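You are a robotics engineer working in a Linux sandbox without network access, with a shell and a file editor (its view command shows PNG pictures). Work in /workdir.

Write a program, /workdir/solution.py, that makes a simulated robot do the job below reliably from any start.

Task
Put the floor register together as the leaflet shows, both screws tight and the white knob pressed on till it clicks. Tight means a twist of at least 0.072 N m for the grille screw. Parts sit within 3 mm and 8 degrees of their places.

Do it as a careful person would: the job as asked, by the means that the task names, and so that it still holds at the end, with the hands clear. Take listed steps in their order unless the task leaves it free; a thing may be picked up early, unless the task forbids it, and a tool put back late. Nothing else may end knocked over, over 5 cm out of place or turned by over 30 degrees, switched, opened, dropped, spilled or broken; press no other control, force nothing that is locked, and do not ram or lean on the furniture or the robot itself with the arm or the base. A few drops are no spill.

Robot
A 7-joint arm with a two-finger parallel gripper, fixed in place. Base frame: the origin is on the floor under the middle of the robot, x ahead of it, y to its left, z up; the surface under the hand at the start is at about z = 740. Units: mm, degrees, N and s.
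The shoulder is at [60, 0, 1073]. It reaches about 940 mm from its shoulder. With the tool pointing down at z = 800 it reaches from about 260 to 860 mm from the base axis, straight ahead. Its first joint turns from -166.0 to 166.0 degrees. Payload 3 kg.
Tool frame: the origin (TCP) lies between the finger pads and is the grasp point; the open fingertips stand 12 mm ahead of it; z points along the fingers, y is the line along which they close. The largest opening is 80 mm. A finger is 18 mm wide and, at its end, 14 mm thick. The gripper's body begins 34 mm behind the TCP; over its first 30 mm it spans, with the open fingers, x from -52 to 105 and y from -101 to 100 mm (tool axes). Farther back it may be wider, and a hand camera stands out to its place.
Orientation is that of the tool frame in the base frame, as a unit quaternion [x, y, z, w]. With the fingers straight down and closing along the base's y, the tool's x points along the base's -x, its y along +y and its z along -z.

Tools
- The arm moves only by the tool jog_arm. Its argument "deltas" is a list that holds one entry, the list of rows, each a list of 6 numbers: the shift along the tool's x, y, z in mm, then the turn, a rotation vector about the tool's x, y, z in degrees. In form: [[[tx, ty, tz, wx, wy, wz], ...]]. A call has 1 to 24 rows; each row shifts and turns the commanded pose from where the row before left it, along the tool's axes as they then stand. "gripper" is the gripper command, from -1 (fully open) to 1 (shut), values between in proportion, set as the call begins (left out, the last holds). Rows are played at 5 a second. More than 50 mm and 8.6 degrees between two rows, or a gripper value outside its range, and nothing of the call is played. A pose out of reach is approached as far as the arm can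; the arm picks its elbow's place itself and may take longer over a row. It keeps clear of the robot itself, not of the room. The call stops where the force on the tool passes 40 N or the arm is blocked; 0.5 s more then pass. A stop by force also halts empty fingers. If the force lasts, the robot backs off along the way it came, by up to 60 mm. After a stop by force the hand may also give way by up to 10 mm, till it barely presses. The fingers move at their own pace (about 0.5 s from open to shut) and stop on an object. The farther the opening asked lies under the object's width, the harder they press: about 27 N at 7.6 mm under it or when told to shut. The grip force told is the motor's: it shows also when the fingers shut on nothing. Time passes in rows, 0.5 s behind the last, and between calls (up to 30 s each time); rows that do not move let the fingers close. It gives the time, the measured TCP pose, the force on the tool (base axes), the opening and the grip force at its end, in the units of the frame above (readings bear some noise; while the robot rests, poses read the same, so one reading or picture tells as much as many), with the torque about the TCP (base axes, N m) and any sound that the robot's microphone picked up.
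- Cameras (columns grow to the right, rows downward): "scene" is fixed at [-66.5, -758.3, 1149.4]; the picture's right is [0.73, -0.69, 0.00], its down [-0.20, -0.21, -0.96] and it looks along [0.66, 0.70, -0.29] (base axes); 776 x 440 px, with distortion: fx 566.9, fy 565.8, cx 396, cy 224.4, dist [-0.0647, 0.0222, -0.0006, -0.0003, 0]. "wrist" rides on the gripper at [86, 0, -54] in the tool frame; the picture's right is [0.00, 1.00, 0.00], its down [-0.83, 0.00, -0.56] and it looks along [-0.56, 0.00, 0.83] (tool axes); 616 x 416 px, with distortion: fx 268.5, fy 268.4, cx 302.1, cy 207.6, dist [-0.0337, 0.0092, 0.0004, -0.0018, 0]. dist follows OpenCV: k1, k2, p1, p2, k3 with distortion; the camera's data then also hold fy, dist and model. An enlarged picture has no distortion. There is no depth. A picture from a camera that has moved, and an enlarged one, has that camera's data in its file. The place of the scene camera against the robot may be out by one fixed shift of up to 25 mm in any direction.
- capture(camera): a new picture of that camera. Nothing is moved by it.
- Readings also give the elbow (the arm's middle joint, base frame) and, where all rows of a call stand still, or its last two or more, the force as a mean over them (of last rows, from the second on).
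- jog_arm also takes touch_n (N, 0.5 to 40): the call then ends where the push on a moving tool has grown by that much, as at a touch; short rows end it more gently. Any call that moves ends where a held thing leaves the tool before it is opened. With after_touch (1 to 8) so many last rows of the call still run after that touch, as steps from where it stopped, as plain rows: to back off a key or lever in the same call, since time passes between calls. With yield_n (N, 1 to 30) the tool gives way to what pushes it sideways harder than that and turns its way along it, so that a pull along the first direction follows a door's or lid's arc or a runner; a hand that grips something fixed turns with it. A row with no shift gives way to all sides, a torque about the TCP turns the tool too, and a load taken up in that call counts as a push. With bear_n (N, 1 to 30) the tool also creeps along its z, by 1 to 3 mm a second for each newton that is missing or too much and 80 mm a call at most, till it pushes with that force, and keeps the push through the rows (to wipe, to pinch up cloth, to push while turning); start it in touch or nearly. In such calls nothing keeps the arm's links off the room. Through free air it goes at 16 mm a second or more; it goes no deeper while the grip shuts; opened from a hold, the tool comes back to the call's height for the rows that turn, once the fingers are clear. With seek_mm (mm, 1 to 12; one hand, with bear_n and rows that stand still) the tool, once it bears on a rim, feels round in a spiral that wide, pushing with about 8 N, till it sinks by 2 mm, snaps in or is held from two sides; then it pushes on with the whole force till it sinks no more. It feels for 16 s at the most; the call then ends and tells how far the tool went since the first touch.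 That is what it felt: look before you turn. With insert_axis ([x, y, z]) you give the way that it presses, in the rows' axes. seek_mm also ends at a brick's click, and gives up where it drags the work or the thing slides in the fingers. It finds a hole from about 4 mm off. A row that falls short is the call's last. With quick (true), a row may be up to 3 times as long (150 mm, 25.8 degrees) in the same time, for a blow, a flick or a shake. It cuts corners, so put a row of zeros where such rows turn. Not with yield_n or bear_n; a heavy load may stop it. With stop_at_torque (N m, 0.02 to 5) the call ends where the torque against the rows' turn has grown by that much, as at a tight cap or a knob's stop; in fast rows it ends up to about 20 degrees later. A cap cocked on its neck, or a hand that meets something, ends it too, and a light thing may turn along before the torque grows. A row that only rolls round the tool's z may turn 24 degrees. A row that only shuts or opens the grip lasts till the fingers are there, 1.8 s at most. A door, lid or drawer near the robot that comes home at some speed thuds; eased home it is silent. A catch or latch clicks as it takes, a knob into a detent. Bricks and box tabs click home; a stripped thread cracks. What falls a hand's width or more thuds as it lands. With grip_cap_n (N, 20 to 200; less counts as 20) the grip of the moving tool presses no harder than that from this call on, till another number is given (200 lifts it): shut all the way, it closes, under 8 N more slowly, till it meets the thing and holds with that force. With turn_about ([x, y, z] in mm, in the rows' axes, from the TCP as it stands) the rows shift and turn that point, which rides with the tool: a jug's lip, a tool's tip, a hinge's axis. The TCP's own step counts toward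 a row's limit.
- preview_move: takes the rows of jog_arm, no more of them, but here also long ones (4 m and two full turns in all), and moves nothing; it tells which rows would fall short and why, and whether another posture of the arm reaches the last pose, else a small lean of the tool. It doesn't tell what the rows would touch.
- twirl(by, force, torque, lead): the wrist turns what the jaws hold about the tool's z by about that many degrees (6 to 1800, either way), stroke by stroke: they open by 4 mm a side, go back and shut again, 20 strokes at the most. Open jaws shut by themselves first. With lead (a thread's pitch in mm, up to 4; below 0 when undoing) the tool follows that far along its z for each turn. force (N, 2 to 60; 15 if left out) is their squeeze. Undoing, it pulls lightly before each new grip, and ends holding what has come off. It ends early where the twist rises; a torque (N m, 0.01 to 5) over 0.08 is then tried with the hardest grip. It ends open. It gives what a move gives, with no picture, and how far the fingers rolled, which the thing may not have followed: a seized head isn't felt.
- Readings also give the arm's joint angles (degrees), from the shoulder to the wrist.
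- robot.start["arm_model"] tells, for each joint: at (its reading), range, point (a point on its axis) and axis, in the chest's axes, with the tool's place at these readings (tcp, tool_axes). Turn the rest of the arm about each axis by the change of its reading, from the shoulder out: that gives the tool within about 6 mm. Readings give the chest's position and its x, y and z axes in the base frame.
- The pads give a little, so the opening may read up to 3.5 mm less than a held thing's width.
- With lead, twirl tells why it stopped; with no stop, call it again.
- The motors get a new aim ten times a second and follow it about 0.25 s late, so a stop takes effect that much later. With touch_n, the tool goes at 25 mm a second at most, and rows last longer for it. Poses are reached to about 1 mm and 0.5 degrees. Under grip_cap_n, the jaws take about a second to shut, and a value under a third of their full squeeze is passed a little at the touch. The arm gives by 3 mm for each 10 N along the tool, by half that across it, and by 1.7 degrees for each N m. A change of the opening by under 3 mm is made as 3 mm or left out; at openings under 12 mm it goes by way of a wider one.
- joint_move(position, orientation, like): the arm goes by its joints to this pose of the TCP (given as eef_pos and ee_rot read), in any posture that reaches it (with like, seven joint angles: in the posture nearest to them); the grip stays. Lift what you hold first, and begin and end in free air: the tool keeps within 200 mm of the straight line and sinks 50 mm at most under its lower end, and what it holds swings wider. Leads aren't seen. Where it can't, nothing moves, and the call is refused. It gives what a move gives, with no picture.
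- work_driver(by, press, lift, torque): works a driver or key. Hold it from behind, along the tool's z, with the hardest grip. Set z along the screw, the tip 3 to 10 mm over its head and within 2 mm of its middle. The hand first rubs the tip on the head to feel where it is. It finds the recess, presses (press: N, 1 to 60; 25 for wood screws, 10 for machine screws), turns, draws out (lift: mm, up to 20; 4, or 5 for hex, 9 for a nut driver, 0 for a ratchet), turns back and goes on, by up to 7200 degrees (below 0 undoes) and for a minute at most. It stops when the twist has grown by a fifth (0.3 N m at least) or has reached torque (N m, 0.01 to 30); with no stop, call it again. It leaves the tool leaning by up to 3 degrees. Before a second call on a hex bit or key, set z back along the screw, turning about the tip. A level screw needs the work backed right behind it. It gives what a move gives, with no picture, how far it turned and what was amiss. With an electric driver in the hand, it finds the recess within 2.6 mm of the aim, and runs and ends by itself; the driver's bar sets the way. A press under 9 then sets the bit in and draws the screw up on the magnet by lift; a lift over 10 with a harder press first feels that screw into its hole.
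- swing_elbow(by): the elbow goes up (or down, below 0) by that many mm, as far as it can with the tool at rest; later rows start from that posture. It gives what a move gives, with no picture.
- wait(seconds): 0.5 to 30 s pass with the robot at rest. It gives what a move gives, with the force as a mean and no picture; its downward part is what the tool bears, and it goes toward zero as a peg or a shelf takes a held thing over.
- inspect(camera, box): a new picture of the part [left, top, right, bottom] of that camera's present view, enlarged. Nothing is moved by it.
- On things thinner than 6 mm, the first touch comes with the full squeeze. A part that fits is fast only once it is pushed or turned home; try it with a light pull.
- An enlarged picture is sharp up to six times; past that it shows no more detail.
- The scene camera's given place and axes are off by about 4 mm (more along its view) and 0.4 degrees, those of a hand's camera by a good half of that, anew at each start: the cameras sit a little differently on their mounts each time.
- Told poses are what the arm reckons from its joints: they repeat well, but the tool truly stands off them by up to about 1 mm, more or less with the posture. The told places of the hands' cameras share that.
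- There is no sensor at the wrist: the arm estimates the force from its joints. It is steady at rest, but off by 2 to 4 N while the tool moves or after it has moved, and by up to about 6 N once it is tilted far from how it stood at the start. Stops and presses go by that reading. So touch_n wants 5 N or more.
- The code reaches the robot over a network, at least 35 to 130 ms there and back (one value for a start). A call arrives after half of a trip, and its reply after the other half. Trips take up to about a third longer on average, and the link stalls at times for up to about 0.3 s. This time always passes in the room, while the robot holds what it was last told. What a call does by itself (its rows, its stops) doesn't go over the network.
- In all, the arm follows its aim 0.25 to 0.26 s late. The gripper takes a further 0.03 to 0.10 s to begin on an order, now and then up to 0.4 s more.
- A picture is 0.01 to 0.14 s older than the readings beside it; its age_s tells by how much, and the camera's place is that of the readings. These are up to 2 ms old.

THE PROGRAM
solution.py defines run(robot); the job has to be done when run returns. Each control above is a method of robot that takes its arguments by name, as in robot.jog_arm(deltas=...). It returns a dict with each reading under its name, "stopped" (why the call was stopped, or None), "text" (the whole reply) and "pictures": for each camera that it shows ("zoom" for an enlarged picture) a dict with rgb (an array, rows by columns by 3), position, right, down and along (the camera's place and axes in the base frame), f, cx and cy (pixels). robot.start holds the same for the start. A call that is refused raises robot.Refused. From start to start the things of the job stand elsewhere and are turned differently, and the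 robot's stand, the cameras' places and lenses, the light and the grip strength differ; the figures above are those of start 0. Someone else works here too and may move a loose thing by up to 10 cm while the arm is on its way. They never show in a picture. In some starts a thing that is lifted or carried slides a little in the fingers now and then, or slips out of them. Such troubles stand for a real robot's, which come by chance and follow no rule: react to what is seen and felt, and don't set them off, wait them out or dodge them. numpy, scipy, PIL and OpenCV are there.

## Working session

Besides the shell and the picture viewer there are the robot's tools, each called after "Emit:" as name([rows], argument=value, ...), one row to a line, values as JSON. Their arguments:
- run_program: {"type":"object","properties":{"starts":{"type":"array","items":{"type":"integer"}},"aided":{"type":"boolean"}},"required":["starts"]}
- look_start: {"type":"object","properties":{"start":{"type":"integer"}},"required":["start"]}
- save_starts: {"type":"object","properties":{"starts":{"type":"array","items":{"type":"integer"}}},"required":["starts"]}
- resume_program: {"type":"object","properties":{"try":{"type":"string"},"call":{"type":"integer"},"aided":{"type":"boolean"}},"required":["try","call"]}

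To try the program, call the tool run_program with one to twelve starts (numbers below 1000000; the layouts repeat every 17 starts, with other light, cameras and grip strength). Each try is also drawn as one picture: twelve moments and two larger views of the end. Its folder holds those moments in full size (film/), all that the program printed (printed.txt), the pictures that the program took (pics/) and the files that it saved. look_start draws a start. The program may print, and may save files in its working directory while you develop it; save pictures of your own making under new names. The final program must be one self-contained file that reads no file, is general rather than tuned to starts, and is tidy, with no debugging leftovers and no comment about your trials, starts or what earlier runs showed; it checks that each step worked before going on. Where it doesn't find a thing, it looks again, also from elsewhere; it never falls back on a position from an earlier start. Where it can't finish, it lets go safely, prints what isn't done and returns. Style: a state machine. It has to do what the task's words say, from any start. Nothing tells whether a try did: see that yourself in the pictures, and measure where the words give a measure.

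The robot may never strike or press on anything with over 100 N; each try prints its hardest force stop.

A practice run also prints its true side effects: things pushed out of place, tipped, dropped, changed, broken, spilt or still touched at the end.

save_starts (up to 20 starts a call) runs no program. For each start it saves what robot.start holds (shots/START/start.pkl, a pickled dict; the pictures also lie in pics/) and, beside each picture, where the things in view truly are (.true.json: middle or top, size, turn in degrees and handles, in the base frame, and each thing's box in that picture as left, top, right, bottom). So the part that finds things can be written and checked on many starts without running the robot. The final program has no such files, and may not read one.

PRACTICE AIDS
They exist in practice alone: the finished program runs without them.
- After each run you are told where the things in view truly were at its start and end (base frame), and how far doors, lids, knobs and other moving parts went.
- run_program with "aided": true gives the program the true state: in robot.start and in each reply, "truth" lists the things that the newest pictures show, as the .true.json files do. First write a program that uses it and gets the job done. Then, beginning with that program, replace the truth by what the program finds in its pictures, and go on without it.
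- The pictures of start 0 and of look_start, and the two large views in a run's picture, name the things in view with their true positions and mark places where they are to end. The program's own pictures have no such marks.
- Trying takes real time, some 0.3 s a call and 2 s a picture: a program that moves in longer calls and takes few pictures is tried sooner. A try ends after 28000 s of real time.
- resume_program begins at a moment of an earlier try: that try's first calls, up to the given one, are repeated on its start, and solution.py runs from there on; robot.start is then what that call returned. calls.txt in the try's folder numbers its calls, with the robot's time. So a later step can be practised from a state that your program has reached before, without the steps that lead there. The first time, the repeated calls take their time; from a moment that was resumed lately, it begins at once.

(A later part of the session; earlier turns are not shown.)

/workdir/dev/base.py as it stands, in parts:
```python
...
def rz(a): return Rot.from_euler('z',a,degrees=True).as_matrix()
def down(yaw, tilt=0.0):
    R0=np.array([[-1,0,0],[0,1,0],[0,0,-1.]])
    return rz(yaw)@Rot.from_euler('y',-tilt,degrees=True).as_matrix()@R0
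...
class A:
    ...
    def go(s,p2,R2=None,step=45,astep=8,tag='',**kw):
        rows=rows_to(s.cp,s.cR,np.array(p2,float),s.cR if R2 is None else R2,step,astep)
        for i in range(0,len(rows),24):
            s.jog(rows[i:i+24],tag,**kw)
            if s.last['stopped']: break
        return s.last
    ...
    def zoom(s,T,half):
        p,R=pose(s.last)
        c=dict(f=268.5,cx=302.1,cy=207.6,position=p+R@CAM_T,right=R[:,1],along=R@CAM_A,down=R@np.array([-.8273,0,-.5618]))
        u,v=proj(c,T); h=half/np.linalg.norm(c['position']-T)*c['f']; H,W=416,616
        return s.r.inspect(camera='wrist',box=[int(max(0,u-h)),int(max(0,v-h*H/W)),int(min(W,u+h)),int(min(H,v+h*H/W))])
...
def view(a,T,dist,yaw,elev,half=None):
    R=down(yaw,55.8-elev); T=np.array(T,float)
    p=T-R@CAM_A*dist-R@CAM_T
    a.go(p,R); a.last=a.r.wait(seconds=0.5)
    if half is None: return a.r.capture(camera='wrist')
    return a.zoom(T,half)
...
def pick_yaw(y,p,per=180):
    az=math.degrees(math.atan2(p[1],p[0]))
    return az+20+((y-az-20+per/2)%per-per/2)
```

Emit:
resume_program(try="017_start0", call=338, aided=true)

```text
start 0: the program ran to its end; ended at 733 s after 64 calls; force stops 0; side effects: fr driver is still touched; picture: runs/018_start0/film.png
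truly, at the start (base frame, mm): louver middle [441.0, 244.0, 750.0], turned -100.0 degrees; louver middle [470.0, 352.0, 750.0], turned -12.0 degrees; louver middle [382.0, 431.0, 750.0], turned 5.0 degrees; louver middle [496.0, 496.0, 750.0], turned -97.0 degrees; louver middle [652.0, 516.0, 750.0], turned -4.0 degrees; louver middle [687.0, 314.0, 750.0], turned 178.0 degrees; louver middle [592.0, 370.0, 750.0], turned 55.0 degrees; tie bar middle [724.0, -330.0, 772.0], turned -78.0 degrees; floor grille middle [430.0, 14.0, 745.0], turned -82.0 degrees; grille screw middle [697.0, -75.0, 744.0], turned -172.0 degrees; grille screw middle [485.0, -121.0, 754.0], turned 120.0 degrees; slide knob middle [588.0, -339.0, 749.0], turned 116.0 degrees; register frame middle [595.0, 50.0, 768.0], turned -90.0 degrees; screw block middle [540.0, -240.0, 749.0], turned -90.0 degrees; cross screwdriver middle [403.0, -293.0, 755.0], turned -83.0 degrees; leaflet middle [867.0, 34.0, 873.0], turned -89.0 degrees
truly, at the end (base frame, mm): louver middle [595.0, 176.0, 762.0], turned -90.0 degrees; louver middle [595.0, 134.0, 762.0], turned -90.0 degrees; louver middle [595.0, 92.0, 762.0], turned -90.0 degrees; louver middle [595.0, 50.0, 762.0], turned -90.0 degrees; louver middle [595.0, 8.0, 762.0], turned -90.0 degrees; louver middle [595.0, -34.0, 762.0], turned -90.0 degrees; louver middle [596.0, -76.0, 762.0], turned -90.0 degrees; tie bar middle [596.0, 50.0, 786.0], turned -90.0 degrees; floor grille middle [596.0, 50.0, 795.0], turned -90.0 degrees; grille screw middle [595.0, 213.0, 796.0], turned 139.0 degrees; grille screw middle [435.0, 334.0, 743.0], turned 88.0 degrees; slide knob middle [588.0, -339.0, 749.0], turned 116.0 degrees; cross screwdriver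 middle [599.0, 221.0, 905.0], turned -34.0 degrees; register frame middle [595.0, 50.0, 768.0], turned -90.0 degrees; leaflet middle [867.0, 34.0, 873.0], turned -89.0 degrees
hover [ 0.89  0.1  -0.53]
touch time_s: 674.2 | eef_pos: [589.0, 210.6, 982.4] | ft_force: [0.0, 2.0, 0.9] | torque: [-0.43, 0.09, -0.08] | grip_width: 32.8 | finger_force: 26.5 | stops so far: 1, the hardest at 40 N | stopped in row 9: the force on the tool changed by as much as was asked; the commanded pose now lies on the row's line, as far along as the tool got
-5 [594.96 212.46 802.59] [1.0, -0.2, 7.1] -0.05 [-132.0] None
-10 [594.98 212.4  802.59] [-0.1, 1.4, 7.3] 0.00 [-132.0] None
-15 [594.85 212.18 802.57] [-2.0, 1.2, 8.9] -0.13 [-132.0] None
-20 [595.23 212.45 802.58] [-0.5, 0.9, 9.8] 0.02 [-132.0] None
-25 [594.68 212.53 802.67] [-1.2, 1.6, 9.2] 0.02 [-132.0] None
-30 [594.54 212.28 802.66] [-1.4, 1.1, 9.4] -0.01 [-132.0] None
-35 [594.53 212.24 802.78] [-0.9, 2.0, 9.1] -0.11 [-132.0] None
-40 [594.54 212.73 802.88] [-0.6, 1.4, 7.8] -0.14 [-132.0] None
-45 [594.53 212.65 802.47] [-0.9, 1.6, 7.0] -0.20 [-132.0] None
-50 [594.45 212.5  801.78] [1.5, 1.5, 5.2] -0.07 [-130.0] None
-55 [594.65 212.42 801.78] [1.5, 1.6, 5.2] -0.15 [-131.0] None
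-60 [594.51 213.26 801.78] [0.8, 1.0, 5.6] -0.03 [-136.0] None
-65 [594.71 213.12 801.78] [0.2, 1.7, 5.7] 0.05 [-140.0] None
-70 [594.95 212.98 801.88] [-0.2, 1.0, 9.1] 0.09 [-145.0] None
-75 [594.77 213.18 801.9 ] [-0.7, 1.8, 8.1] 0.08 [-150.0] None
-80 [594.94 213.35 801.87] [-0.2, 1.1, 10.3] -0.01 [-155.0] None
-85 [595.2  212.95 801.91] [-0.4, 1.1, 9.1] 0.15 [-160.0] None
-90 [595.07 212.81 801.89] [-0.2, 0.1, 9.4] 0.16 [-165.0] None
-95 [594.99 212.77 801.81] [0.0, -0.5, 10.0] 0.13 [-170.0] None
-100 [595.43 213.3  801.77] [1.5, 0.7, 9.2] 0.32 [-175.0] None
-105 [595.25 213.34 801.67] [1.1, 0.4, 9.0] 0.31 [-180.0] None
-110 [595.13 213.25 801.78] [1.0, 0.2, 8.8] 0.28 [175.0] None
-115 [595.25 213.31 801.78] [0.6, -0.2, 7.9] 0.39 [170.0] None
-120 [595.4  213.68 801.2 ] [0.4, 1.1, 7.8] -0.18 [149.0] None
-125 [595.07 213.55 801.18] [1.4, 1.1, 8.5] -0.18 [144.0] None
-130 [595.9  213.78 801.27] [0.8, 0.5, 7.4] -0.14 [139.0] None
```

```bash
cd /workdir
cat > dev/p0_base.py <<'E'
"""Assembles a floor register: louvers, tie bar, grille, two screws and the slide knob.

All lengths are mm and all angles degrees. Poses are 4x4 matrices; a part's pose has its origin
under the part's middle and x along the register's length.
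"""
import math

import cv2
import numpy as np
from scipy.spatial.transform import Rotation

TABLE = 740.0
UP = np.array([0.0, 0.0, 1.0])


class Trouble(Exception):
    """A step went wrong in a way that a fresh look may mend."""


class GiveUp(Exception):
    """The job cannot be finished."""


# ---------------------------------------------------------------- geometry

def unit(v):
    v = np.asarray(v, float)
    return v / np.maximum(np.linalg.norm(v, axis=-1, keepdims=True), 1e-9)


def wrap(angle, period=360.0):
    return (angle + period / 2) % period - period / 2


def turn(vector):
    """Rotation matrix of a rotation vector."""
    return cv2.Rodrigues(np.radians(np.asarray(vector, float)))[0]


def turn_vector(rot):
    return Rotation.from_matrix(rot).as_rotvec(degrees=True)


def turn_z(angle):
    return turn([0, 0, angle])


def turn_onto(a, b):
    """The shortest rotation that takes direction a to direction b."""
    a, b = unit(a), unit(b)
    axis = np.cross(a, b)
    if np.linalg.norm(axis) < 1e-8:
        axis = np.cross(a, [0.6, 0.8, 0.0])
    return turn(unit(axis) * angle_between(a, b))


def angle_between(a, b):
    return math.degrees(math.acos(np.clip(unit(a) @ unit(b), -1, 1)))


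def heading(v):
    return math.degrees(math.atan2(v[1], v[0]))


def make_pose(position, rot=None):
    pose = np.eye(4)
    pose[:3, 3] = position
    if rot is not None:
        pose[:3, :3] = rot
    return pose


def flat_pose(x, y, yaw, z=TABLE):
    return make_pose([x, y, z], turn_z(yaw))


def inverse(pose):
    return make_pose(-pose[:3, :3].T @ pose[:3, 3], pose[:3, :3].T)


def apply(pose, points):
    return np.asarray(points, float) @ pose[:3, :3].T + pose[:3, 3]


def shifted(pose, shift):
    return make_pose(pose[:3, 3] + shift, pose[:3, :3])


def raised(pose, height):
    return shifted(pose, height * UP)


def nudged(pose, step):
    """The pose after a shift and a turn, both in its own axes."""
    return pose @ make_pose(step[:3], turn(step[3:6]))


def offset(pose, other):
    """The step that nudges pose to other."""
    relative = inverse(pose) @ other
    return np.r_[relative[:3, 3], turn_vector(relative[:3, :3])]


def yaw_of(pose):
    return heading(pose[:3, 0])


def hand_down(yaw, tilt=0.0, roll=0.0):
    """Fingers down, the camera looking toward yaw; tilt lifts the fingers that way."""
    return turn_z(yaw) @ turn([0, -tilt, 0]) @ turn([roll, 0, 0]) @ np.diag([-1.0, 1.0, -1.0])


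def hand_yaw(pose):
    """The hand's yaw, unwrapped as the last joint reaches it."""
    middle = heading(pose[:3, 3]) + 45
    return middle + wrap(heading(pose[:3, 1]) - 90 - middle)
E
cat dev/base.py > solution.py; cat >> solution.py <<'E'
def run(robot):
    a=A(robot); log=[]; seen={}
    def note(r,tag):
        for t in r.get('truth',[]):
            seen[(t['name'],tuple(t['centre']))]=t
        for c in r['pictures'].values():
            log.append(dict(tag=tag,cam={k:v for k,v in c.items() if k!='rgb'},jpg=cv2.imencode('.png',c['rgb'])[1],eef=a.last['eef_pos'],rot=a.last['ee_rot'],width=a.last['grip_width'],joints=a.last['joint angles']))
    def V(tag,T,dist,yaw,elev,half=None): note(view(a,T,dist,yaw,elev,half),tag)
    def get(n): return [t for t in seen.values() if t['name']==n]
    note(dict(truth=robot.start['truth'],pictures={}),'')
    p=a.p(); az=math.degrees(math.atan2(p[1],p[0])); a.go([p[0],p[1],1150])
    for z in (az,0): V('over',rz(z)@[490,0,0]+[0,0,740],560,z,90)
    F=get('register frame')[0]; fo=np.array(F['centre'][:2]+[740.]); fy=F['yaw']; face=fy+90
    W=lambda x,y,z=0: fo+rz(fy)@[x,y,z]
    V('frame',W(0,0,56),300,face,90,190)
    for dy,el,d in ((-80,90,300),(0,60,300),(80,90,300)): V('cal',W(0,0,56),d,face+dy,el,None)
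    for dy,x in ((90,-60),(0,0),(-90,60)):
        a.go(W(x,0,150),down(face+dy)); a.last=robot.wait(seconds=.5); note(robot.capture(camera='wrist'),'cal')
    for x,y in ((-380,-50),(380,-50)): V('survey',W(x,y),400,face,90)
    for x,y in ((400,-130),(400,90),(100,130)): V('tile',W(x,y),330,face,90,190)
    G=get('floor grille')[0]; go=np.array(G['centre'][:2]+[751.])
    V('grille',go,330,G['yaw']+90,90,205)
    for s in (-1,1): V('ghalf',go+rz(G['yaw'])@[88*s,0,0],260,G['yaw']+90,90,118)
    for S in get('grille screw'):
        for dy,el in ((0,90),(-50,60),(50,60)): V('screw',S['centre'],230,face+dy,el,32)
    for n,h in (('tie bar',170),('slide knob',40),('cross screwdriver',135)):
        for t in get(n): V(n,t['centre'],260,face if n=='slide knob' else t['yaw']+90,60 if n=='tie bar' else 80,h)
    for L in get('louver')[:2]:
        c=np.array(L['centre'][:2]+[850.]); a.go(c+[0,0,80]); a.go(c,down(pick_yaw(L['yaw'],c))); a.last=robot.wait(seconds=.5); note(a.zoom(c-[0,0,100],90),'louver')
    pickle.dump(dict(log=log,truth=list(seen.values())),open('data.pkl','wb'))
E
```

```text
(no output)
```

Emit:
run_program(starts=[1,3,5,9,11,14], aided=true)

```text
start 1: the program ran to its end; ended at 107 s after 87 calls; force stops 0; side effects: none; picture: runs/019_start1/film.png
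truly, at the start (base frame, mm): louver middle [400.0, 294.0, 750.0], turned -92.0 degrees; louver middle [406.0, 361.0, 750.0], turned -91.0 degrees; louver middle [402.0, 431.0, 750.0], turned -89.0 degrees; louver middle [390.0, 535.0, 750.0], turned -15.0 degrees; louver middle [563.0, 535.0, 750.0], turned -54.0 degrees; louver middle [639.0, 315.0, 750.0], turned -173.0 degrees; louver middle [524.0, 323.0, 750.0], turned 179.0 degrees; tie bar middle [565.0, -329.0, 772.0], turned -91.0 degrees; floor grille middle [354.0, 72.0, 745.0], turned -88.0 degrees; grille screw middle [464.0, -22.0, 743.0], turned -169.0 degrees; grille screw middle [616.0, -395.0, 743.0], turned -72.0 degrees; slide knob middle [724.0, -288.0, 749.0], turned 21.0 degrees; register frame middle [545.0, 50.0, 768.0], turned -90.0 degrees
truly, at the end (base frame, mm): louver middle [400.0, 294.0, 750.0], turned -92.0 degrees; louver middle [406.0, 361.0, 750.0], turned -91.0 degrees; louver middle [402.0, 431.0, 750.0], turned -89.0 degrees; louver middle [390.0, 535.0, 750.0], turned -15.0 degrees; louver middle [563.0, 535.0, 750.0], turned -54.0 degrees; louver middle [639.0, 315.0, 750.0], turned -173.0 degrees; louver middle [524.0, 323.0, 750.0], turned 179.0 degrees; tie bar middle [565.0, -329.0, 772.0], turned -91.0 degrees; floor grille middle [354.0, 72.0, 745.0], turned -88.0 degrees; grille screw middle [464.0, -22.0, 743.0], turned -169.0 degrees; grille screw middle [616.0, -395.0, 743.0], turned -72.0 degrees; slide knob middle [724.0, -288.0, 749.0], turned 21.0 degrees; register frame middle [545.0, 50.0, 768.0], turned -90.0 degrees

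start 3: the program crashed; ended at 86 s after 73 calls; force stops 0; side effects: none; picture: runs/019_start3/film.png
truly, at the start (base frame, mm): louver middle [501.0, -57.0, 750.0], turned -151.0 degrees; louver middle [605.0, -7.0, 750.0], turned -23.0 degrees; louver middle [736.0, 44.0, 750.0], turned 94.0 degrees; louver middle [575.0, 136.0, 750.0], turned 147.0 degrees; louver middle [601.0, -160.0, 750.0], turned 20.0 degrees; louver middle [712.0, -230.0, 750.0], turned -43.0 degrees; louver middle [678.0, -93.0, 750.0], turned 66.0 degrees; tie bar middle [286.0, -717.0, 772.0], turned -126.0 degrees; floor grille middle [271.0, -256.0, 745.0], turned -128.0 degrees; grille screw middle [272.0, -188.0, 750.0], turned 33.0 degrees; grille screw middle [398.0, -536.0, 743.0], turned 24.0 degrees; slide knob middle [247.0, -470.0, 749.0], turned -142.0 degrees; register frame middle [421.0, -350.0, 768.0], turned -135.0 degrees
truly, at the end (base frame, mm): louver middle [501.0, -57.0, 750.0], turned -151.0 degrees; louver middle [605.0, -7.0, 750.0], turned -23.0 degrees; louver middle [736.0, 44.0, 750.0], turned 94.0 degrees; louver middle [575.0, 136.0, 750.0], turned 147.0 degrees; louver middle [601.0, -160.0, 750.0], turned 20.0 degrees; louver middle [712.0, -230.0, 750.0], turned -43.0 degrees; louver middle [678.0, -93.0, 750.0], turned 66.0 degrees; tie bar middle [286.0, -717.0, 772.0], turned -126.0 degrees; floor grille middle [271.0, -256.0, 745.0], turned -128.0 degrees; grille screw middle [272.0, -188.0, 750.0], turned 33.0 degrees; grille screw middle [398.0, -536.0, 743.0], turned 24.0 degrees; slide knob middle [247.0, -470.0, 749.0], turned -142.0 degrees; register frame middle [421.0, -350.0, 768.0], turned -135.0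 degrees; screw block middle [177.0, -516.0, 749.0], turned -135.0 degrees; slotted block middle [286.0, -717.0, 749.0], turned -126.0 degrees; leaflet middle [621.0, -537.0, 873.0], turned -135.0 degrees
Traceback (most recent call last):
  File "solution.py", line 103, in run
    for t in get(n): V(n,t['centre'],260,face if n=='slide knob' else t['yaw']+90,60 if n=='tie bar' else 80,h)
                     ~^^^^^^^^^^^^^^^^^^^^^^^^^^^^^^^^^^^^^^^^^^^^^^^^^^^^^^^^^^^^^^^^^^^^^^^^^^^^^^^^^^^^^^^^^
  File "solution.py", line 84, in V
    def V(tag,T,dist,yaw,elev,half=None): note(view(a,T,dist,yaw,elev,half),tag)
                                               ~~~~^^^^^^^^^^^^^^^^^^^^^^^^
  File "solution.py", line 72, in view
    return a.zoom(T,half)
           ~~~~~~^^^^^^^^
  File "solution.py", line 54, in zoom
    return s.r.inspect(camera='wrist',box=[int(max(0,u-h)),int(max(0,v-h*H/W)),int(min(W,u+h)),int(min(H,v+h*H/W))])
           ~~~~~~~~~~~^^^^^^^^^^^^^^^^^^^^^^^^^^^^^^^^^^^^^^^^^^^^^^^^^^^^^^^^^^^^^^^^^^^^^^^^^^^^^^^^^^^^^^^^^^^^^^
Refused: -1026 is not a number from 0 to 616

start 5: the program crashed; ended at 10 s after 7 calls; force stops 0; side effects: none; picture: runs/019_start5/film.png
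truly, at the start (base frame, mm): louver middle [454.0, 423.0, 750.0], turned 151.0 degrees; louver middle [585.0, 428.0, 750.0], turned -74.0 degrees; louver middle [431.0, 528.0, 750.0], turned -81.0 degrees; louver middle [453.0, 649.0, 750.0], turned -165.0 degrees; louver middle [792.0, 437.0, 750.0], turned 50.0 degrees; louver middle [566.0, 612.0, 750.0], turned -70.0 degrees; louver middle [613.0, 510.0, 750.0], turned -90.0 degrees; tie bar middle [681.0, -187.0, 772.0], turned -93.0 degrees; floor grille middle [456.0, 146.0, 745.0], turned -90.0 degrees; grille screw middle [614.0, -219.0, 743.0], turned -80.0 degrees; grille screw middle [501.0, 75.0, 755.0], turned 3.0 degrees; slide knob middle [624.0, -327.0, 749.0], turned -42.0 degrees
truly, at the end (base frame, mm): louver middle [454.0, 423.0, 750.0], turned 151.0 degrees; louver middle [585.0, 428.0, 750.0], turned -74.0 degrees; louver middle [431.0, 528.0, 750.0], turned -81.0 degrees; louver middle [453.0, 649.0, 750.0], turned -165.0 degrees; louver middle [792.0, 437.0, 750.0], turned 50.0 degrees; louver middle [566.0, 612.0, 750.0], turned -70.0 degrees; louver middle [613.0, 510.0, 750.0], turned -90.0 degrees; tie bar middle [681.0, -187.0, 772.0], turned -93.0 degrees; floor grille middle [456.0, 146.0, 745.0], turned -90.0 degrees; grille screw middle [614.0, -219.0, 743.0], turned -80.0 degrees; grille screw middle [501.0, 75.0, 755.0], turned 3.0 degrees; slide knob middle [624.0, -327.0, 749.0], turned -42.0 degrees
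Traceback (most recent call last):
  File "solution.py", line 89, in run
    F=get('register frame')[0]; fo=np.array(F['centre'][:2]+[740.]); fy=F['yaw']; face=fy+90
      ~~~~~~~~~~~~~~~~~~~~~^^^
IndexError: list index out of range

start 9: the program ran to its end; ended at 102 s after 87 calls; force stops 0; side effects: none; picture: runs/019_start9/film.png
truly, at the start (base frame, mm): louver middle [420.0, 240.0, 750.0], turned -101.0 degrees; louver middle [410.0, 363.0, 750.0], turned -96.0 degrees; louver middle [314.0, 390.0, 750.0], turned 173.0 degrees; louver middle [411.0, 488.0, 750.0], turned 93.0 degrees; louver middle [562.0, 222.0, 750.0], turned -83.0 degrees; louver middle [541.0, 345.0, 750.0], turned -90.0 degrees; louver middle [592.0, 438.0, 750.0], turned 161.0 degrees; tie bar middle [676.0, -345.0, 772.0], turned -76.0 degrees; floor grille middle [380.0, 2.0, 745.0], turned -91.0 degrees; grille screw middle [398.0, -88.0, 751.0], turned -51.0 degrees; grille screw middle [340.0, -207.0, 743.0], turned -175.0 degrees; slide knob middle [564.0, -452.0, 749.0], turned -12.0 degrees; register frame middle [545.0, 0.0, 768.0], turned -90.0 degrees; leaflet middle [810.0, 83.0, 873.0], turned -91.0 degrees; screw block middle [490.0, -290.0, 749.0], turned -90.0 degrees
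truly, at the end (base frame, mm): louver middle [420.0, 240.0, 750.0], turned -101.0 degrees; louver middle [410.0, 363.0, 750.0], turned -96.0 degrees; louver middle [314.0, 390.0, 750.0], turned 173.0 degrees; louver middle [411.0, 488.0, 750.0], turned 93.0 degrees; louver middle [562.0, 222.0, 750.0], turned -83.0 degrees; louver middle [541.0, 345.0, 750.0], turned -90.0 degrees; louver middle [592.0, 438.0, 750.0], turned 161.0 degrees; floor grille middle [380.0, 2.0, 745.0], turned -91.0 degrees; grille screw middle [340.0, -207.0, 743.0], turned -175.0 degrees; register frame middle [545.0, 0.0, 768.0], turned -90.0 degrees

start 11: the program ran to its end; ended at 111 s after 87 calls; force stops 0; side effects: none; picture: runs/019_start11/film.png
truly, at the start (base frame, mm): louver middle [516.0, -21.0, 750.0], turned -127.0 degrees; louver middle [555.0, 143.0, 750.0], turned -47.0 degrees; louver middle [607.0, 96.0, 750.0], turned -50.0 degrees; louver middle [701.0, 137.0, 750.0], turned -138.0 degrees; louver middle [778.0, 77.0, 750.0], turned 126.0 degrees; louver middle [671.0, -53.0, 750.0], turned -5.0 degrees; louver middle [756.0, -147.0, 750.0], turned 175.0 degrees; tie bar middle [219.0, -581.0, 772.0], turned -125.0 degrees; floor grille middle [351.0, -184.0, 745.0], turned -142.0 degrees; grille screw middle [285.0, -173.0, 754.0], turned -79.0 degrees; grille screw middle [279.0, -217.0, 749.0], turned -176.0 degrees; slide knob middle [324.0, -449.0, 749.0], turned -38.0 degrees; leaflet middle [598.0, -459.0, 873.0], turned -128.0 degrees; register frame middle [491.0, -279.0, 768.0], turned -135.0 degrees; screw block middle [247.0, -445.0, 749.0], turned -135.0 degrees; cross screwdriver middle [131.0, -436.0, 755.0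], turned -142.0 degrees
truly, at the end (base frame, mm): louver middle [516.0, -21.0, 750.0], turned -127.0 degrees; louver middle [555.0, 143.0, 750.0], turned -47.0 degrees; louver middle [607.0, 96.0, 750.0], turned -50.0 degrees; louver middle [701.0, 137.0, 750.0], turned -138.0 degrees; louver middle [778.0, 77.0, 750.0], turned 126.0 degrees; louver middle [671.0, -53.0, 750.0], turned -5.0 degrees; louver middle [756.0, -147.0, 750.0], turned 175.0 degrees; tie bar middle [219.0, -581.0, 772.0], turned -125.0 degrees; floor grille middle [351.0, -184.0, 745.0], turned -142.0 degrees; grille screw middle [285.0, -173.0, 754.0], turned -79.0 degrees; slide knob middle [324.0, -449.0, 749.0], turned -38.0 degrees; register frame middle [491.0, -279.0, 768.0], turned -135.0 degrees

start 14: the program ran to its end; ended at 109 s after 87 calls; force stops 0; side effects: none; picture: runs/019_start14/film.png
truly, at the start (base frame, mm): louver middle [460.0, 284.0, 750.0], turned -84.0 degrees; louver middle [476.0, 359.0, 750.0], turned -86.0 degrees; louver middle [360.0, 320.0, 750.0], turned -11.0 degrees; louver middle [463.0, 481.0, 750.0], turned 64.0 degrees; louver middle [573.0, 526.0, 750.0], turned -16.0 degrees; louver middle [611.0, 397.0, 750.0], turned -89.0 degrees; louver middle [773.0, 327.0, 750.0], turned 99.0 degrees; tie bar middle [707.0, -301.0, 772.0], turned -93.0 degrees; floor grille middle [443.0, 55.0, 745.0], turned -87.0 degrees; grille screw middle [383.0, -90.0, 753.0], turned -144.0 degrees; grille screw middle [648.0, -215.0, 743.0], turned -95.0 degrees; slide knob middle [474.0, -172.0, 749.0], turned 37.0 degrees; register frame middle [595.0, 50.0, 768.0], turned -90.0 degrees; screw block middle [540.0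, -240.0, 749.0], turned -90.0 degrees; cross screwdriver middle [449.0, -329.0, 755.0], turned -98.0 degrees; leaflet middle [850.0, 42.0, 873.0], turned -89.0 degrees
truly, at the end (base frame, mm): louver middle [460.0, 284.0, 750.0], turned -84.0 degrees; louver middle [476.0, 359.0, 750.0], turned -86.0 degrees; louver middle [360.0, 320.0, 750.0], turned -11.0 degrees; louver middle [463.0, 481.0, 750.0], turned 64.0 degrees; louver middle [573.0, 526.0, 750.0], turned -16.0 degrees; louver middle [611.0, 397.0, 750.0], turned -89.0 degrees; louver middle [773.0, 327.0, 750.0], turned 99.0 degrees; tie bar middle [707.0, -301.0, 772.0], turned -93.0 degrees; floor grille middle [443.0, 55.0, 745.0], turned -87.0 degrees; grille screw middle [383.0, -90.0, 753.0], turned -144.0 degrees; grille screw middle [648.0, -215.0, 743.0], turned -95.0 degrees; slide knob middle [474.0, -172.0, 749.0], turned 37.0 degrees; register frame middle [595.0, 50.0, 768.0], turned -90.0 degrees
```

```bash
cd /workdir; ls; ls dev; cat dev/p0_base.py; nproc; free -g
```

```text
dev
pics
runs
shots
solution.py
start0
base.py
mont.py
p0_base.py
tools.py
"""Assembles a floor register: louvers, tie bar, grille, two screws and the slide knob.

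All lengths are mm and all angles degrees. Poses are 4x4 matrices; a part's pose has its origin
under the part's middle and x along the register's length.
"""
import math

import cv2
import numpy as np
from scipy.spatial.transform import Rotation

TABLE = 740.0
UP = np.array([0.0, 0.0, 1.0])


class Trouble(Exception):
    """A step went wrong in a way that a fresh look may mend."""


class GiveUp(Exception):
    """The job cannot be finished."""


# ---------------------------------------------------------------- geometry

def unit(v):
    v = np.asarray(v, float)
    return v / np.maximum(np.linalg.norm(v, axis=-1, keepdims=True), 1e-9)


def wrap(angle, period=360.0):
    return (angle + period / 2) % period - period / 2


def turn(vector):
    """Rotation matrix of a rotation vector."""
    return cv2.Rodrigues(np.radians(np.asarray(vector, float)))[0]


def turn_vector(rot):
    return Rotation.from_matrix(rot).as_rotvec(degrees=True)


def turn_z(angle):
    return turn([0, 0, angle])


def turn_onto(a, b):
    """The shortest rotation that takes direction a to direction b."""
    a, b = unit(a), unit(b)
    axis = np.cross(a, b)
    if np.linalg.norm(axis) < 1e-8:
        axis = np.cross(a, [0.6, 0.8, 0.0])
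    return turn(unit(axis) * angle_between(a, b))


def angle_between(a, b):
    return math.degrees(math.acos(np.clip(unit(a) @ unit(b), -1, 1)))


def heading(v):
    return math.degrees(math.atan2(v[1], v[0]))


def make_pose(position, rot=None):
    pose = np.eye(4)
    pose[:3, 3] = position
    if rot is not None:
        pose[:3, :3] = rot
    return pose


def flat_pose(x, y, yaw, z=TABLE):
    return make_pose([x, y, z], turn_z(yaw))


def inverse(pose):
    return make_pose(-pose[:3, :3].T @ pose[:3, 3], pose[:3, :3].T)


def apply(pose, points):
    return np.asarray(points, float) @ pose[:3, :3].T + pose[:3, 3]


def shifted(pose, shift):
    return make_pose(pose[:3, 3] + shift, pose[:3, :3])


def raised(pose, height):
    return shifted(pose, height * UP)


def nudged(pose, step):
    """The pose after a shift and a turn, both in its own axes."""
    return pose @ make_pose(step[:3], turn(step[3:6]))


def offset(pose, other):
    """The step that nudges pose to other."""
    relative = inverse(pose) @ other
    return np.r_[relative[:3, 3], turn_vector(relative[:3, :3])]


def yaw_of(pose):
    return heading(pose[:3, 0])


def hand_down(yaw, tilt=0.0, roll=0.0):
    """Fingers down, the camera looking toward yaw; tilt lifts the fingers that way."""
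    return turn_z(yaw) @ turn([0, -tilt, 0]) @ turn([roll, 0, 0]) @ np.diag([-1.0, 1.0, -1.0])


def hand_yaw(pose):
    """The hand's yaw, unwrapped as the last joint reaches it."""
    middle = heading(pose[:3, 3]) + 45
    return middle + wrap(heading(pose[:3, 1]) - 90 - middle)
2
               total        used        free      shared  buff/cache   available
Mem:               3           0           3           0           0           3
Swap:              0           0           0
```

```bash
cd /workdir; cat dev/base.py; cat dev/tools.py; cat dev/mont.py; cat solution.py | tail -80
```

```text
import numpy as np, cv2, math, pickle
from scipy.spatial.transform import Rotation as Rot
np.set_printoptions(precision=2,suppress=True,linewidth=160)
def pose(r):
    return np.array(r['eef_pos'],float), Rot.from_quat(r['ee_rot']).as_matrix()
def rz(a): return Rot.from_euler('z',a,degrees=True).as_matrix()
def down(yaw, tilt=0.0):
    R0=np.array([[-1,0,0],[0,1,0],[0,0,-1.]])
    return rz(yaw)@Rot.from_euler('y',-tilt,degrees=True).as_matrix()@R0
def wrap(a): return (a+180)%360-180
def yaw_of(R): return math.degrees(math.atan2(-R[0,1],R[1,1]))
def rows_to(p,R,p2,R2,step=45,astep=8):
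    y0=yaw_of(R); az=math.degrees(math.atan2(p[1],p[0])); y0=az+45+wrap(y0-az-45)
    y1=yaw_of(R2); az=math.degrees(math.atan2(p2[1],p2[0])); y1=az+45+wrap(y1-az-45)
    rv=Rot.from_matrix((rz(-y0)@R).T@(rz(-y1)@R2)).as_rotvec(degrees=True)
    n=max(1,int(math.ceil(max(np.linalg.norm(p2-p)/step,(np.linalg.norm(rv)+abs(y1-y0))/astep))))
    rows=[];Rc=R.copy()
    for i in range(1,n+1):
        Rn=rz((y1-y0)*i/n)@R@Rot.from_rotvec(rv*i/n,degrees=True).as_matrix()
        rows.append([float(v) for v in np.r_[Rc.T@(p2-p)/n,Rot.from_matrix(Rc.T@Rn).as_rotvec(degrees=True)]]);Rc=Rn
    return rows
def brief(r):
    return ' | '.join(l for l in r['text'].split('\n') if not l.startswith(('chest','elbow','joint','ee_rot','truth')))
class A:
    def __init__(s,robot):
        s.r=robot;s.last=robot.start; s.cp,s.cR=pose(s.last)
    def sync(s,r,tag=''):
        s.last=r; s.cp,s.cR=pose(r)
        if tag: print(tag,brief(r))
    def jog(s,rows,tag='',**kw):
        s.last=s.r.jog_arm(deltas=[rows],**kw)
        for w in rows:
            s.cp=s.cp+s.cR@w[:3]; s.cR=s.cR@Rot.from_rotvec(w[3:],degrees=True).as_matrix()
        if s.last['stopped'] or 'bear_n' in kw or 'yield_n' in kw: s.cp,s.cR=pose(s.last)
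        if tag or s.last['stopped']: print(tag,brief(s.last))
        return s.last
    def go(s,p2,R2=None,step=45,astep=8,tag='',**kw):
        rows=rows_to(s.cp,s.cR,np.array(p2,float),s.cR if R2 is None else R2,step,astep)
        for i in range(0,len(rows),24):
            s.jog(rows[i:i+24],tag,**kw)
            if s.last['stopped']: break
        return s.last
    def fine(s,p2,R2,tag='',**kw):
        s.go(p2,R2,**kw); s.jog([[0.]*6])
        if tag: print(tag,pose(s.last)[0]-p2)
    def grip(s,w,tag='',n=3,**kw):
        return s.jog([[0.]*6]*n,tag,gripper=1-w/40,**kw)
    def p(s): return pose(s.last)[0]
    def R(s): return pose(s.last)[1]
    def zoom(s,T,half):
        p,R=pose(s.last)
        c=dict(f=268.5,cx=302.1,cy=207.6,position=p+R@CAM_T,right=R[:,1],along=R@CAM_A,down=R@np.array([-.8273,0,-.5618]))
        u,v=proj(c,T); h=half/np.linalg.norm(c['position']-T)*c['f']; H,W=416,616
        return s.r.inspect(camera='wrist',box=[int(max(0,u-h)),int(max(0,v-h*H/W)),int(min(W,u+h)),int(min(H,v+h*H/W))])
    def szoom(s,T,half,c=None):
        c=c or dict(position=np.array([-66.5,-758.3,1149.4]),right=np.array([0.7266,-0.6871,0.0]),down=np.array([-0.1969,-0.2082,-0.9581]),along=np.array([0.6583,0.6961,-0.2866]),f=566.9,cx=396,cy=224.4,dist=[-0.0647,0.0222,-0.0006,-0.0003,0])
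        u,v=proj(c,T); h=half/np.linalg.norm(c['position']-T)*c['f']; H,W=440,776
        return s.r.inspect(camera='scene',box=[int(max(0,u-h)),int(max(0,v-h*H/W)),int(min(W,u+h)),int(min(H,v+h*H/W))])
CAM_T=np.array([86.,0,-54.5]); CAM_A=np.array([-0.5618,0,0.8273])
def proj(c,P):
    P=np.asarray(P,float)-c['position']
    x=P@c['right']/(P@c['along']); y=P@c['down']/(P@c['along'])
    if 'dist' in c:
        k1,k2,p1,p2,k3=c['dist']; r2=x*x+y*y; k=1+k1*r2+k2*r2*r2
        x,y=x*k+2*p1*x*y+p2*(r2+2*x*x), y*k+p1*(r2+2*y*y)+2*p2*x*y
    return np.stack([c['f']*x+c['cx'],c.get('fy',c['f'])*y+c['cy']],-1)
def view(a,T,dist,yaw,elev,half=None):
    R=down(yaw,55.8-elev); T=np.array(T,float)
    p=T-R@CAM_A*dist-R@CAM_T
    a.go(p,R); a.last=a.r.wait(seconds=0.5)
    if half is None: return a.r.capture(camera='wrist')
    return a.zoom(T,half)
def things(r,name): return [t for t in r['truth'] if t['name']==name]
def pick_yaw(y,p,per=180):
    az=math.degrees(math.atan2(p[1],p[0]))
    return az+20+((y-az-20+per/2)%per-per/2)
import json,cv2,numpy as np,glob,sys
np.set_printoptions(precision=2,suppress=True,linewidth=160)
def load(f):
    c=json.load(open(f.replace('.png','.json')))
    for k in ('position','right','down','along','dist'):
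        if k in c: c[k]=np.array(c[k],float)
    c['rgb']=cv2.imread(f)[:,:,::-1].copy()
    return c
def ray(c,u,v):
    d=c['along']+c['right']*(u-c['cx'])/c['f']+c['down']*(v-c['cy'])/c['f']
    return d/np.linalg.norm(d)
def mray(c,u,v,col,row,sc=1.2):
    """from montage coords (rotated 180)"""
    h,w=c['rgb'].shape[:2]
    u=(u-col*round(w*sc)+.5)/sc-.5; v=(v-row*round(h*sc)+.5)/sc-.5
    return ray(c,w-1-u,h-1-v)
def hit(c,d,ax,val):
    return c['position']+d*(val-c['position'][ax])/d[ax]
def tri(cs,ds):
    A=sum(np.eye(3)-np.outer(d,d) for d in ds); b=sum((np.eye(3)-np.outer(d,d))@c['position'] for c,d in zip(cs,ds))
    return np.linalg.solve(A,b)
import sys,cv2,numpy as np
# usage: mont.py out cols scale rot files...
out,cols,sc,rot=sys.argv[1],int(sys.argv[2]),float(sys.argv[3]),int(sys.argv[4])
ims=[]
for f in sys.argv[5:]:
    im=cv2.imread(f)
    if rot: im=im[::-1,::-1].copy()
    im=cv2.resize(im,None,fx=sc,fy=sc,interpolation=cv2.INTER_AREA if sc<1 else cv2.INTER_CUBIC)
    cv2.putText(im,'/'.join(f.split('/')[-3:]).replace('/pics','')[-28:],(3,12),0,0.42,(255,0,255),1)
    ims.append(im)
h=max(i.shape[0] for i in ims);w=max(i.shape[1] for i in ims)
rows=(len(ims)+cols-1)//cols
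M=np.zeros((rows*h,cols*w,3),np.uint8)
for k,i in enumerate(ims): M[k//cols*h:k//cols*h+i.shape[0],k%cols*w:k%cols*w+i.shape[1]]=i
cv2.imwrite(out,M)
    def sync(s,r,tag=''):
        s.last=r; s.cp,s.cR=pose(r)
        if tag: print(tag,brief(r))
    def jog(s,rows,tag='',**kw):
        s.last=s.r.jog_arm(deltas=[rows],**kw)
        for w in rows:
            s.cp=s.cp+s.cR@w[:3]; s.cR=s.cR@Rot.from_rotvec(w[3:],degrees=True).as_matrix()
        if s.last['stopped'] or 'bear_n' in kw or 'yield_n' in kw: s.cp,s.cR=pose(s.last)
        if tag or s.last['stopped']: print(tag,brief(s.last))
        return s.last
    def go(s,p2,R2=None,step=45,astep=8,tag='',**kw):
        rows=rows_to(s.cp,s.cR,np.array(p2,float),s.cR if R2 is None else R2,step,astep)
        for i in range(0,len(rows),24):
            s.jog(rows[i:i+24],tag,**kw)
            if s.last['stopped']: break
        return s.last
    def fine(s,p2,R2,tag='',**kw):
        s.go(p2,R2,**kw); s.jog([[0.]*6])
        if tag: print(tag,pose(s.last)[0]-p2)
    def grip(s,w,tag='',n=3,**kw):
        return s.jog([[0.]*6]*n,tag,gripper=1-w/40,**kw)
    def p(s): return pose(s.last)[0]
    def R(s): return pose(s.last)[1]
    def zoom(s,T,half):
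        p,R=pose(s.last)
        c=dict(f=268.5,cx=302.1,cy=207.6,position=p+R@CAM_T,right=R[:,1],along=R@CAM_A,down=R@np.array([-.8273,0,-.5618]))
        u,v=proj(c,T); h=half/np.linalg.norm(c['position']-T)*c['f']; H,W=416,616
        return s.r.inspect(camera='wrist',box=[int(max(0,u-h)),int(max(0,v-h*H/W)),int(min(W,u+h)),int(min(H,v+h*H/W))])
    def szoom(s,T,half,c=None):
        c=c or dict(position=np.array([-66.5,-758.3,1149.4]),right=np.array([0.7266,-0.6871,0.0]),down=np.array([-0.1969,-0.2082,-0.9581]),along=np.array([0.6583,0.6961,-0.2866]),f=566.9,cx=396,cy=224.4,dist=[-0.0647,0.0222,-0.0006,-0.0003,0])
        u,v=proj(c,T); h=half/np.linalg.norm(c['position']-T)*c['f']; H,W=440,776
        return s.r.inspect(camera='scene',box=[int(max(0,u-h)),int(max(0,v-h*H/W)),int(min(W,u+h)),int(min(H,v+h*H/W))])
CAM_T=np.array([86.,0,-54.5]); CAM_A=np.array([-0.5618,0,0.8273])
def proj(c,P):
    P=np.asarray(P,float)-c['position']
    x=P@c['right']/(P@c['along']); y=P@c['down']/(P@c['along'])
    if 'dist' in c:
        k1,k2,p1,p2,k3=c['dist']; r2=x*x+y*y; k=1+k1*r2+k2*r2*r2
        x,y=x*k+2*p1*x*y+p2*(r2+2*x*x), y*k+p1*(r2+2*y*y)+2*p2*x*y
    return np.stack([c['f']*x+c['cx'],c.get('fy',c['f'])*y+c['cy']],-1)
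def view(a,T,dist,yaw,elev,half=None):
    R=down(yaw,55.8-elev); T=np.array(T,float)
    p=T-R@CAM_A*dist-R@CAM_T
    a.go(p,R); a.last=a.r.wait(seconds=0.5)
    if half is None: return a.r.capture(camera='wrist')
    return a.zoom(T,half)
def things(r,name): return [t for t in r['truth'] if t['name']==name]
def pick_yaw(y,p,per=180):
    az=math.degrees(math.atan2(p[1],p[0]))
    return az+20+((y-az-20+per/2)%per-per/2)
def run(robot):
    a=A(robot); log=[]; seen={}
    def note(r,tag):
        for t in r.get('truth',[]):
            seen[(t['name'],tuple(t['centre']))]=t
        for c in r['pictures'].values():
            log.append(dict(tag=tag,cam={k:v for k,v in c.items() if k!='rgb'},jpg=cv2.imencode('.png',c['rgb'])[1],eef=a.last['eef_pos'],rot=a.last['ee_rot'],width=a.last['grip_width'],joints=a.last['joint angles']))
    def V(tag,T,dist,yaw,elev,half=None): note(view(a,T,dist,yaw,elev,half),tag)
    def get(n): return [t for t in seen.values() if t['name']==n]
    note(dict(truth=robot.start['truth'],pictures={}),'')
    p=a.p(); az=math.degrees(math.atan2(p[1],p[0])); a.go([p[0],p[1],1150])
    for z in (az,0): V('over',rz(z)@[490,0,0]+[0,0,740],560,z,90)
    F=get('register frame')[0]; fo=np.array(F['centre'][:2]+[740.]); fy=F['yaw']; face=fy+90
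    W=lambda x,y,z=0: fo+rz(fy)@[x,y,z]
    V('frame',W(0,0,56),300,face,90,190)
    for dy,el,d in ((-80,90,300),(0,60,300),(80,90,300)): V('cal',W(0,0,56),d,face+dy,el,None)
    for dy,x in ((90,-60),(0,0),(-90,60)):
        a.go(W(x,0,150),down(face+dy)); a.last=robot.wait(seconds=.5); note(robot.capture(camera='wrist'),'cal')
    for x,y in ((-380,-50),(380,-50)): V('survey',W(x,y),400,face,90)
    for x,y in ((400,-130),(400,90),(100,130)): V('tile',W(x,y),330,face,90,190)
    G=get('floor grille')[0]; go=np.array(G['centre'][:2]+[751.])
    V('grille',go,330,G['yaw']+90,90,205)
    for s in (-1,1): V('ghalf',go+rz(G['yaw'])@[88*s,0,0],260,G['yaw']+90,90,118)
    for S in get('grille screw'):
        for dy,el in ((0,90),(-50,60),(50,60)): V('screw',S['centre'],230,face+dy,el,32)
    for n,h in (('tie bar',170),('slide knob',40),('cross screwdriver',135)):
        for t in get(n): V(n,t['centre'],260,face if n=='slide knob' else t['yaw']+90,60 if n=='tie bar' else 80,h)
    for L in get('louver')[:2]:
        c=np.array(L['centre'][:2]+[850.]); a.go(c+[0,0,80]); a.go(c,down(pick_yaw(L['yaw'],c))); a.last=robot.wait(seconds=.5); note(a.zoom(c-[0,0,100],90),'louver')
    pickle.dump(dict(log=log,truth=list(seen.values())),open('data.pkl','wb'))
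```

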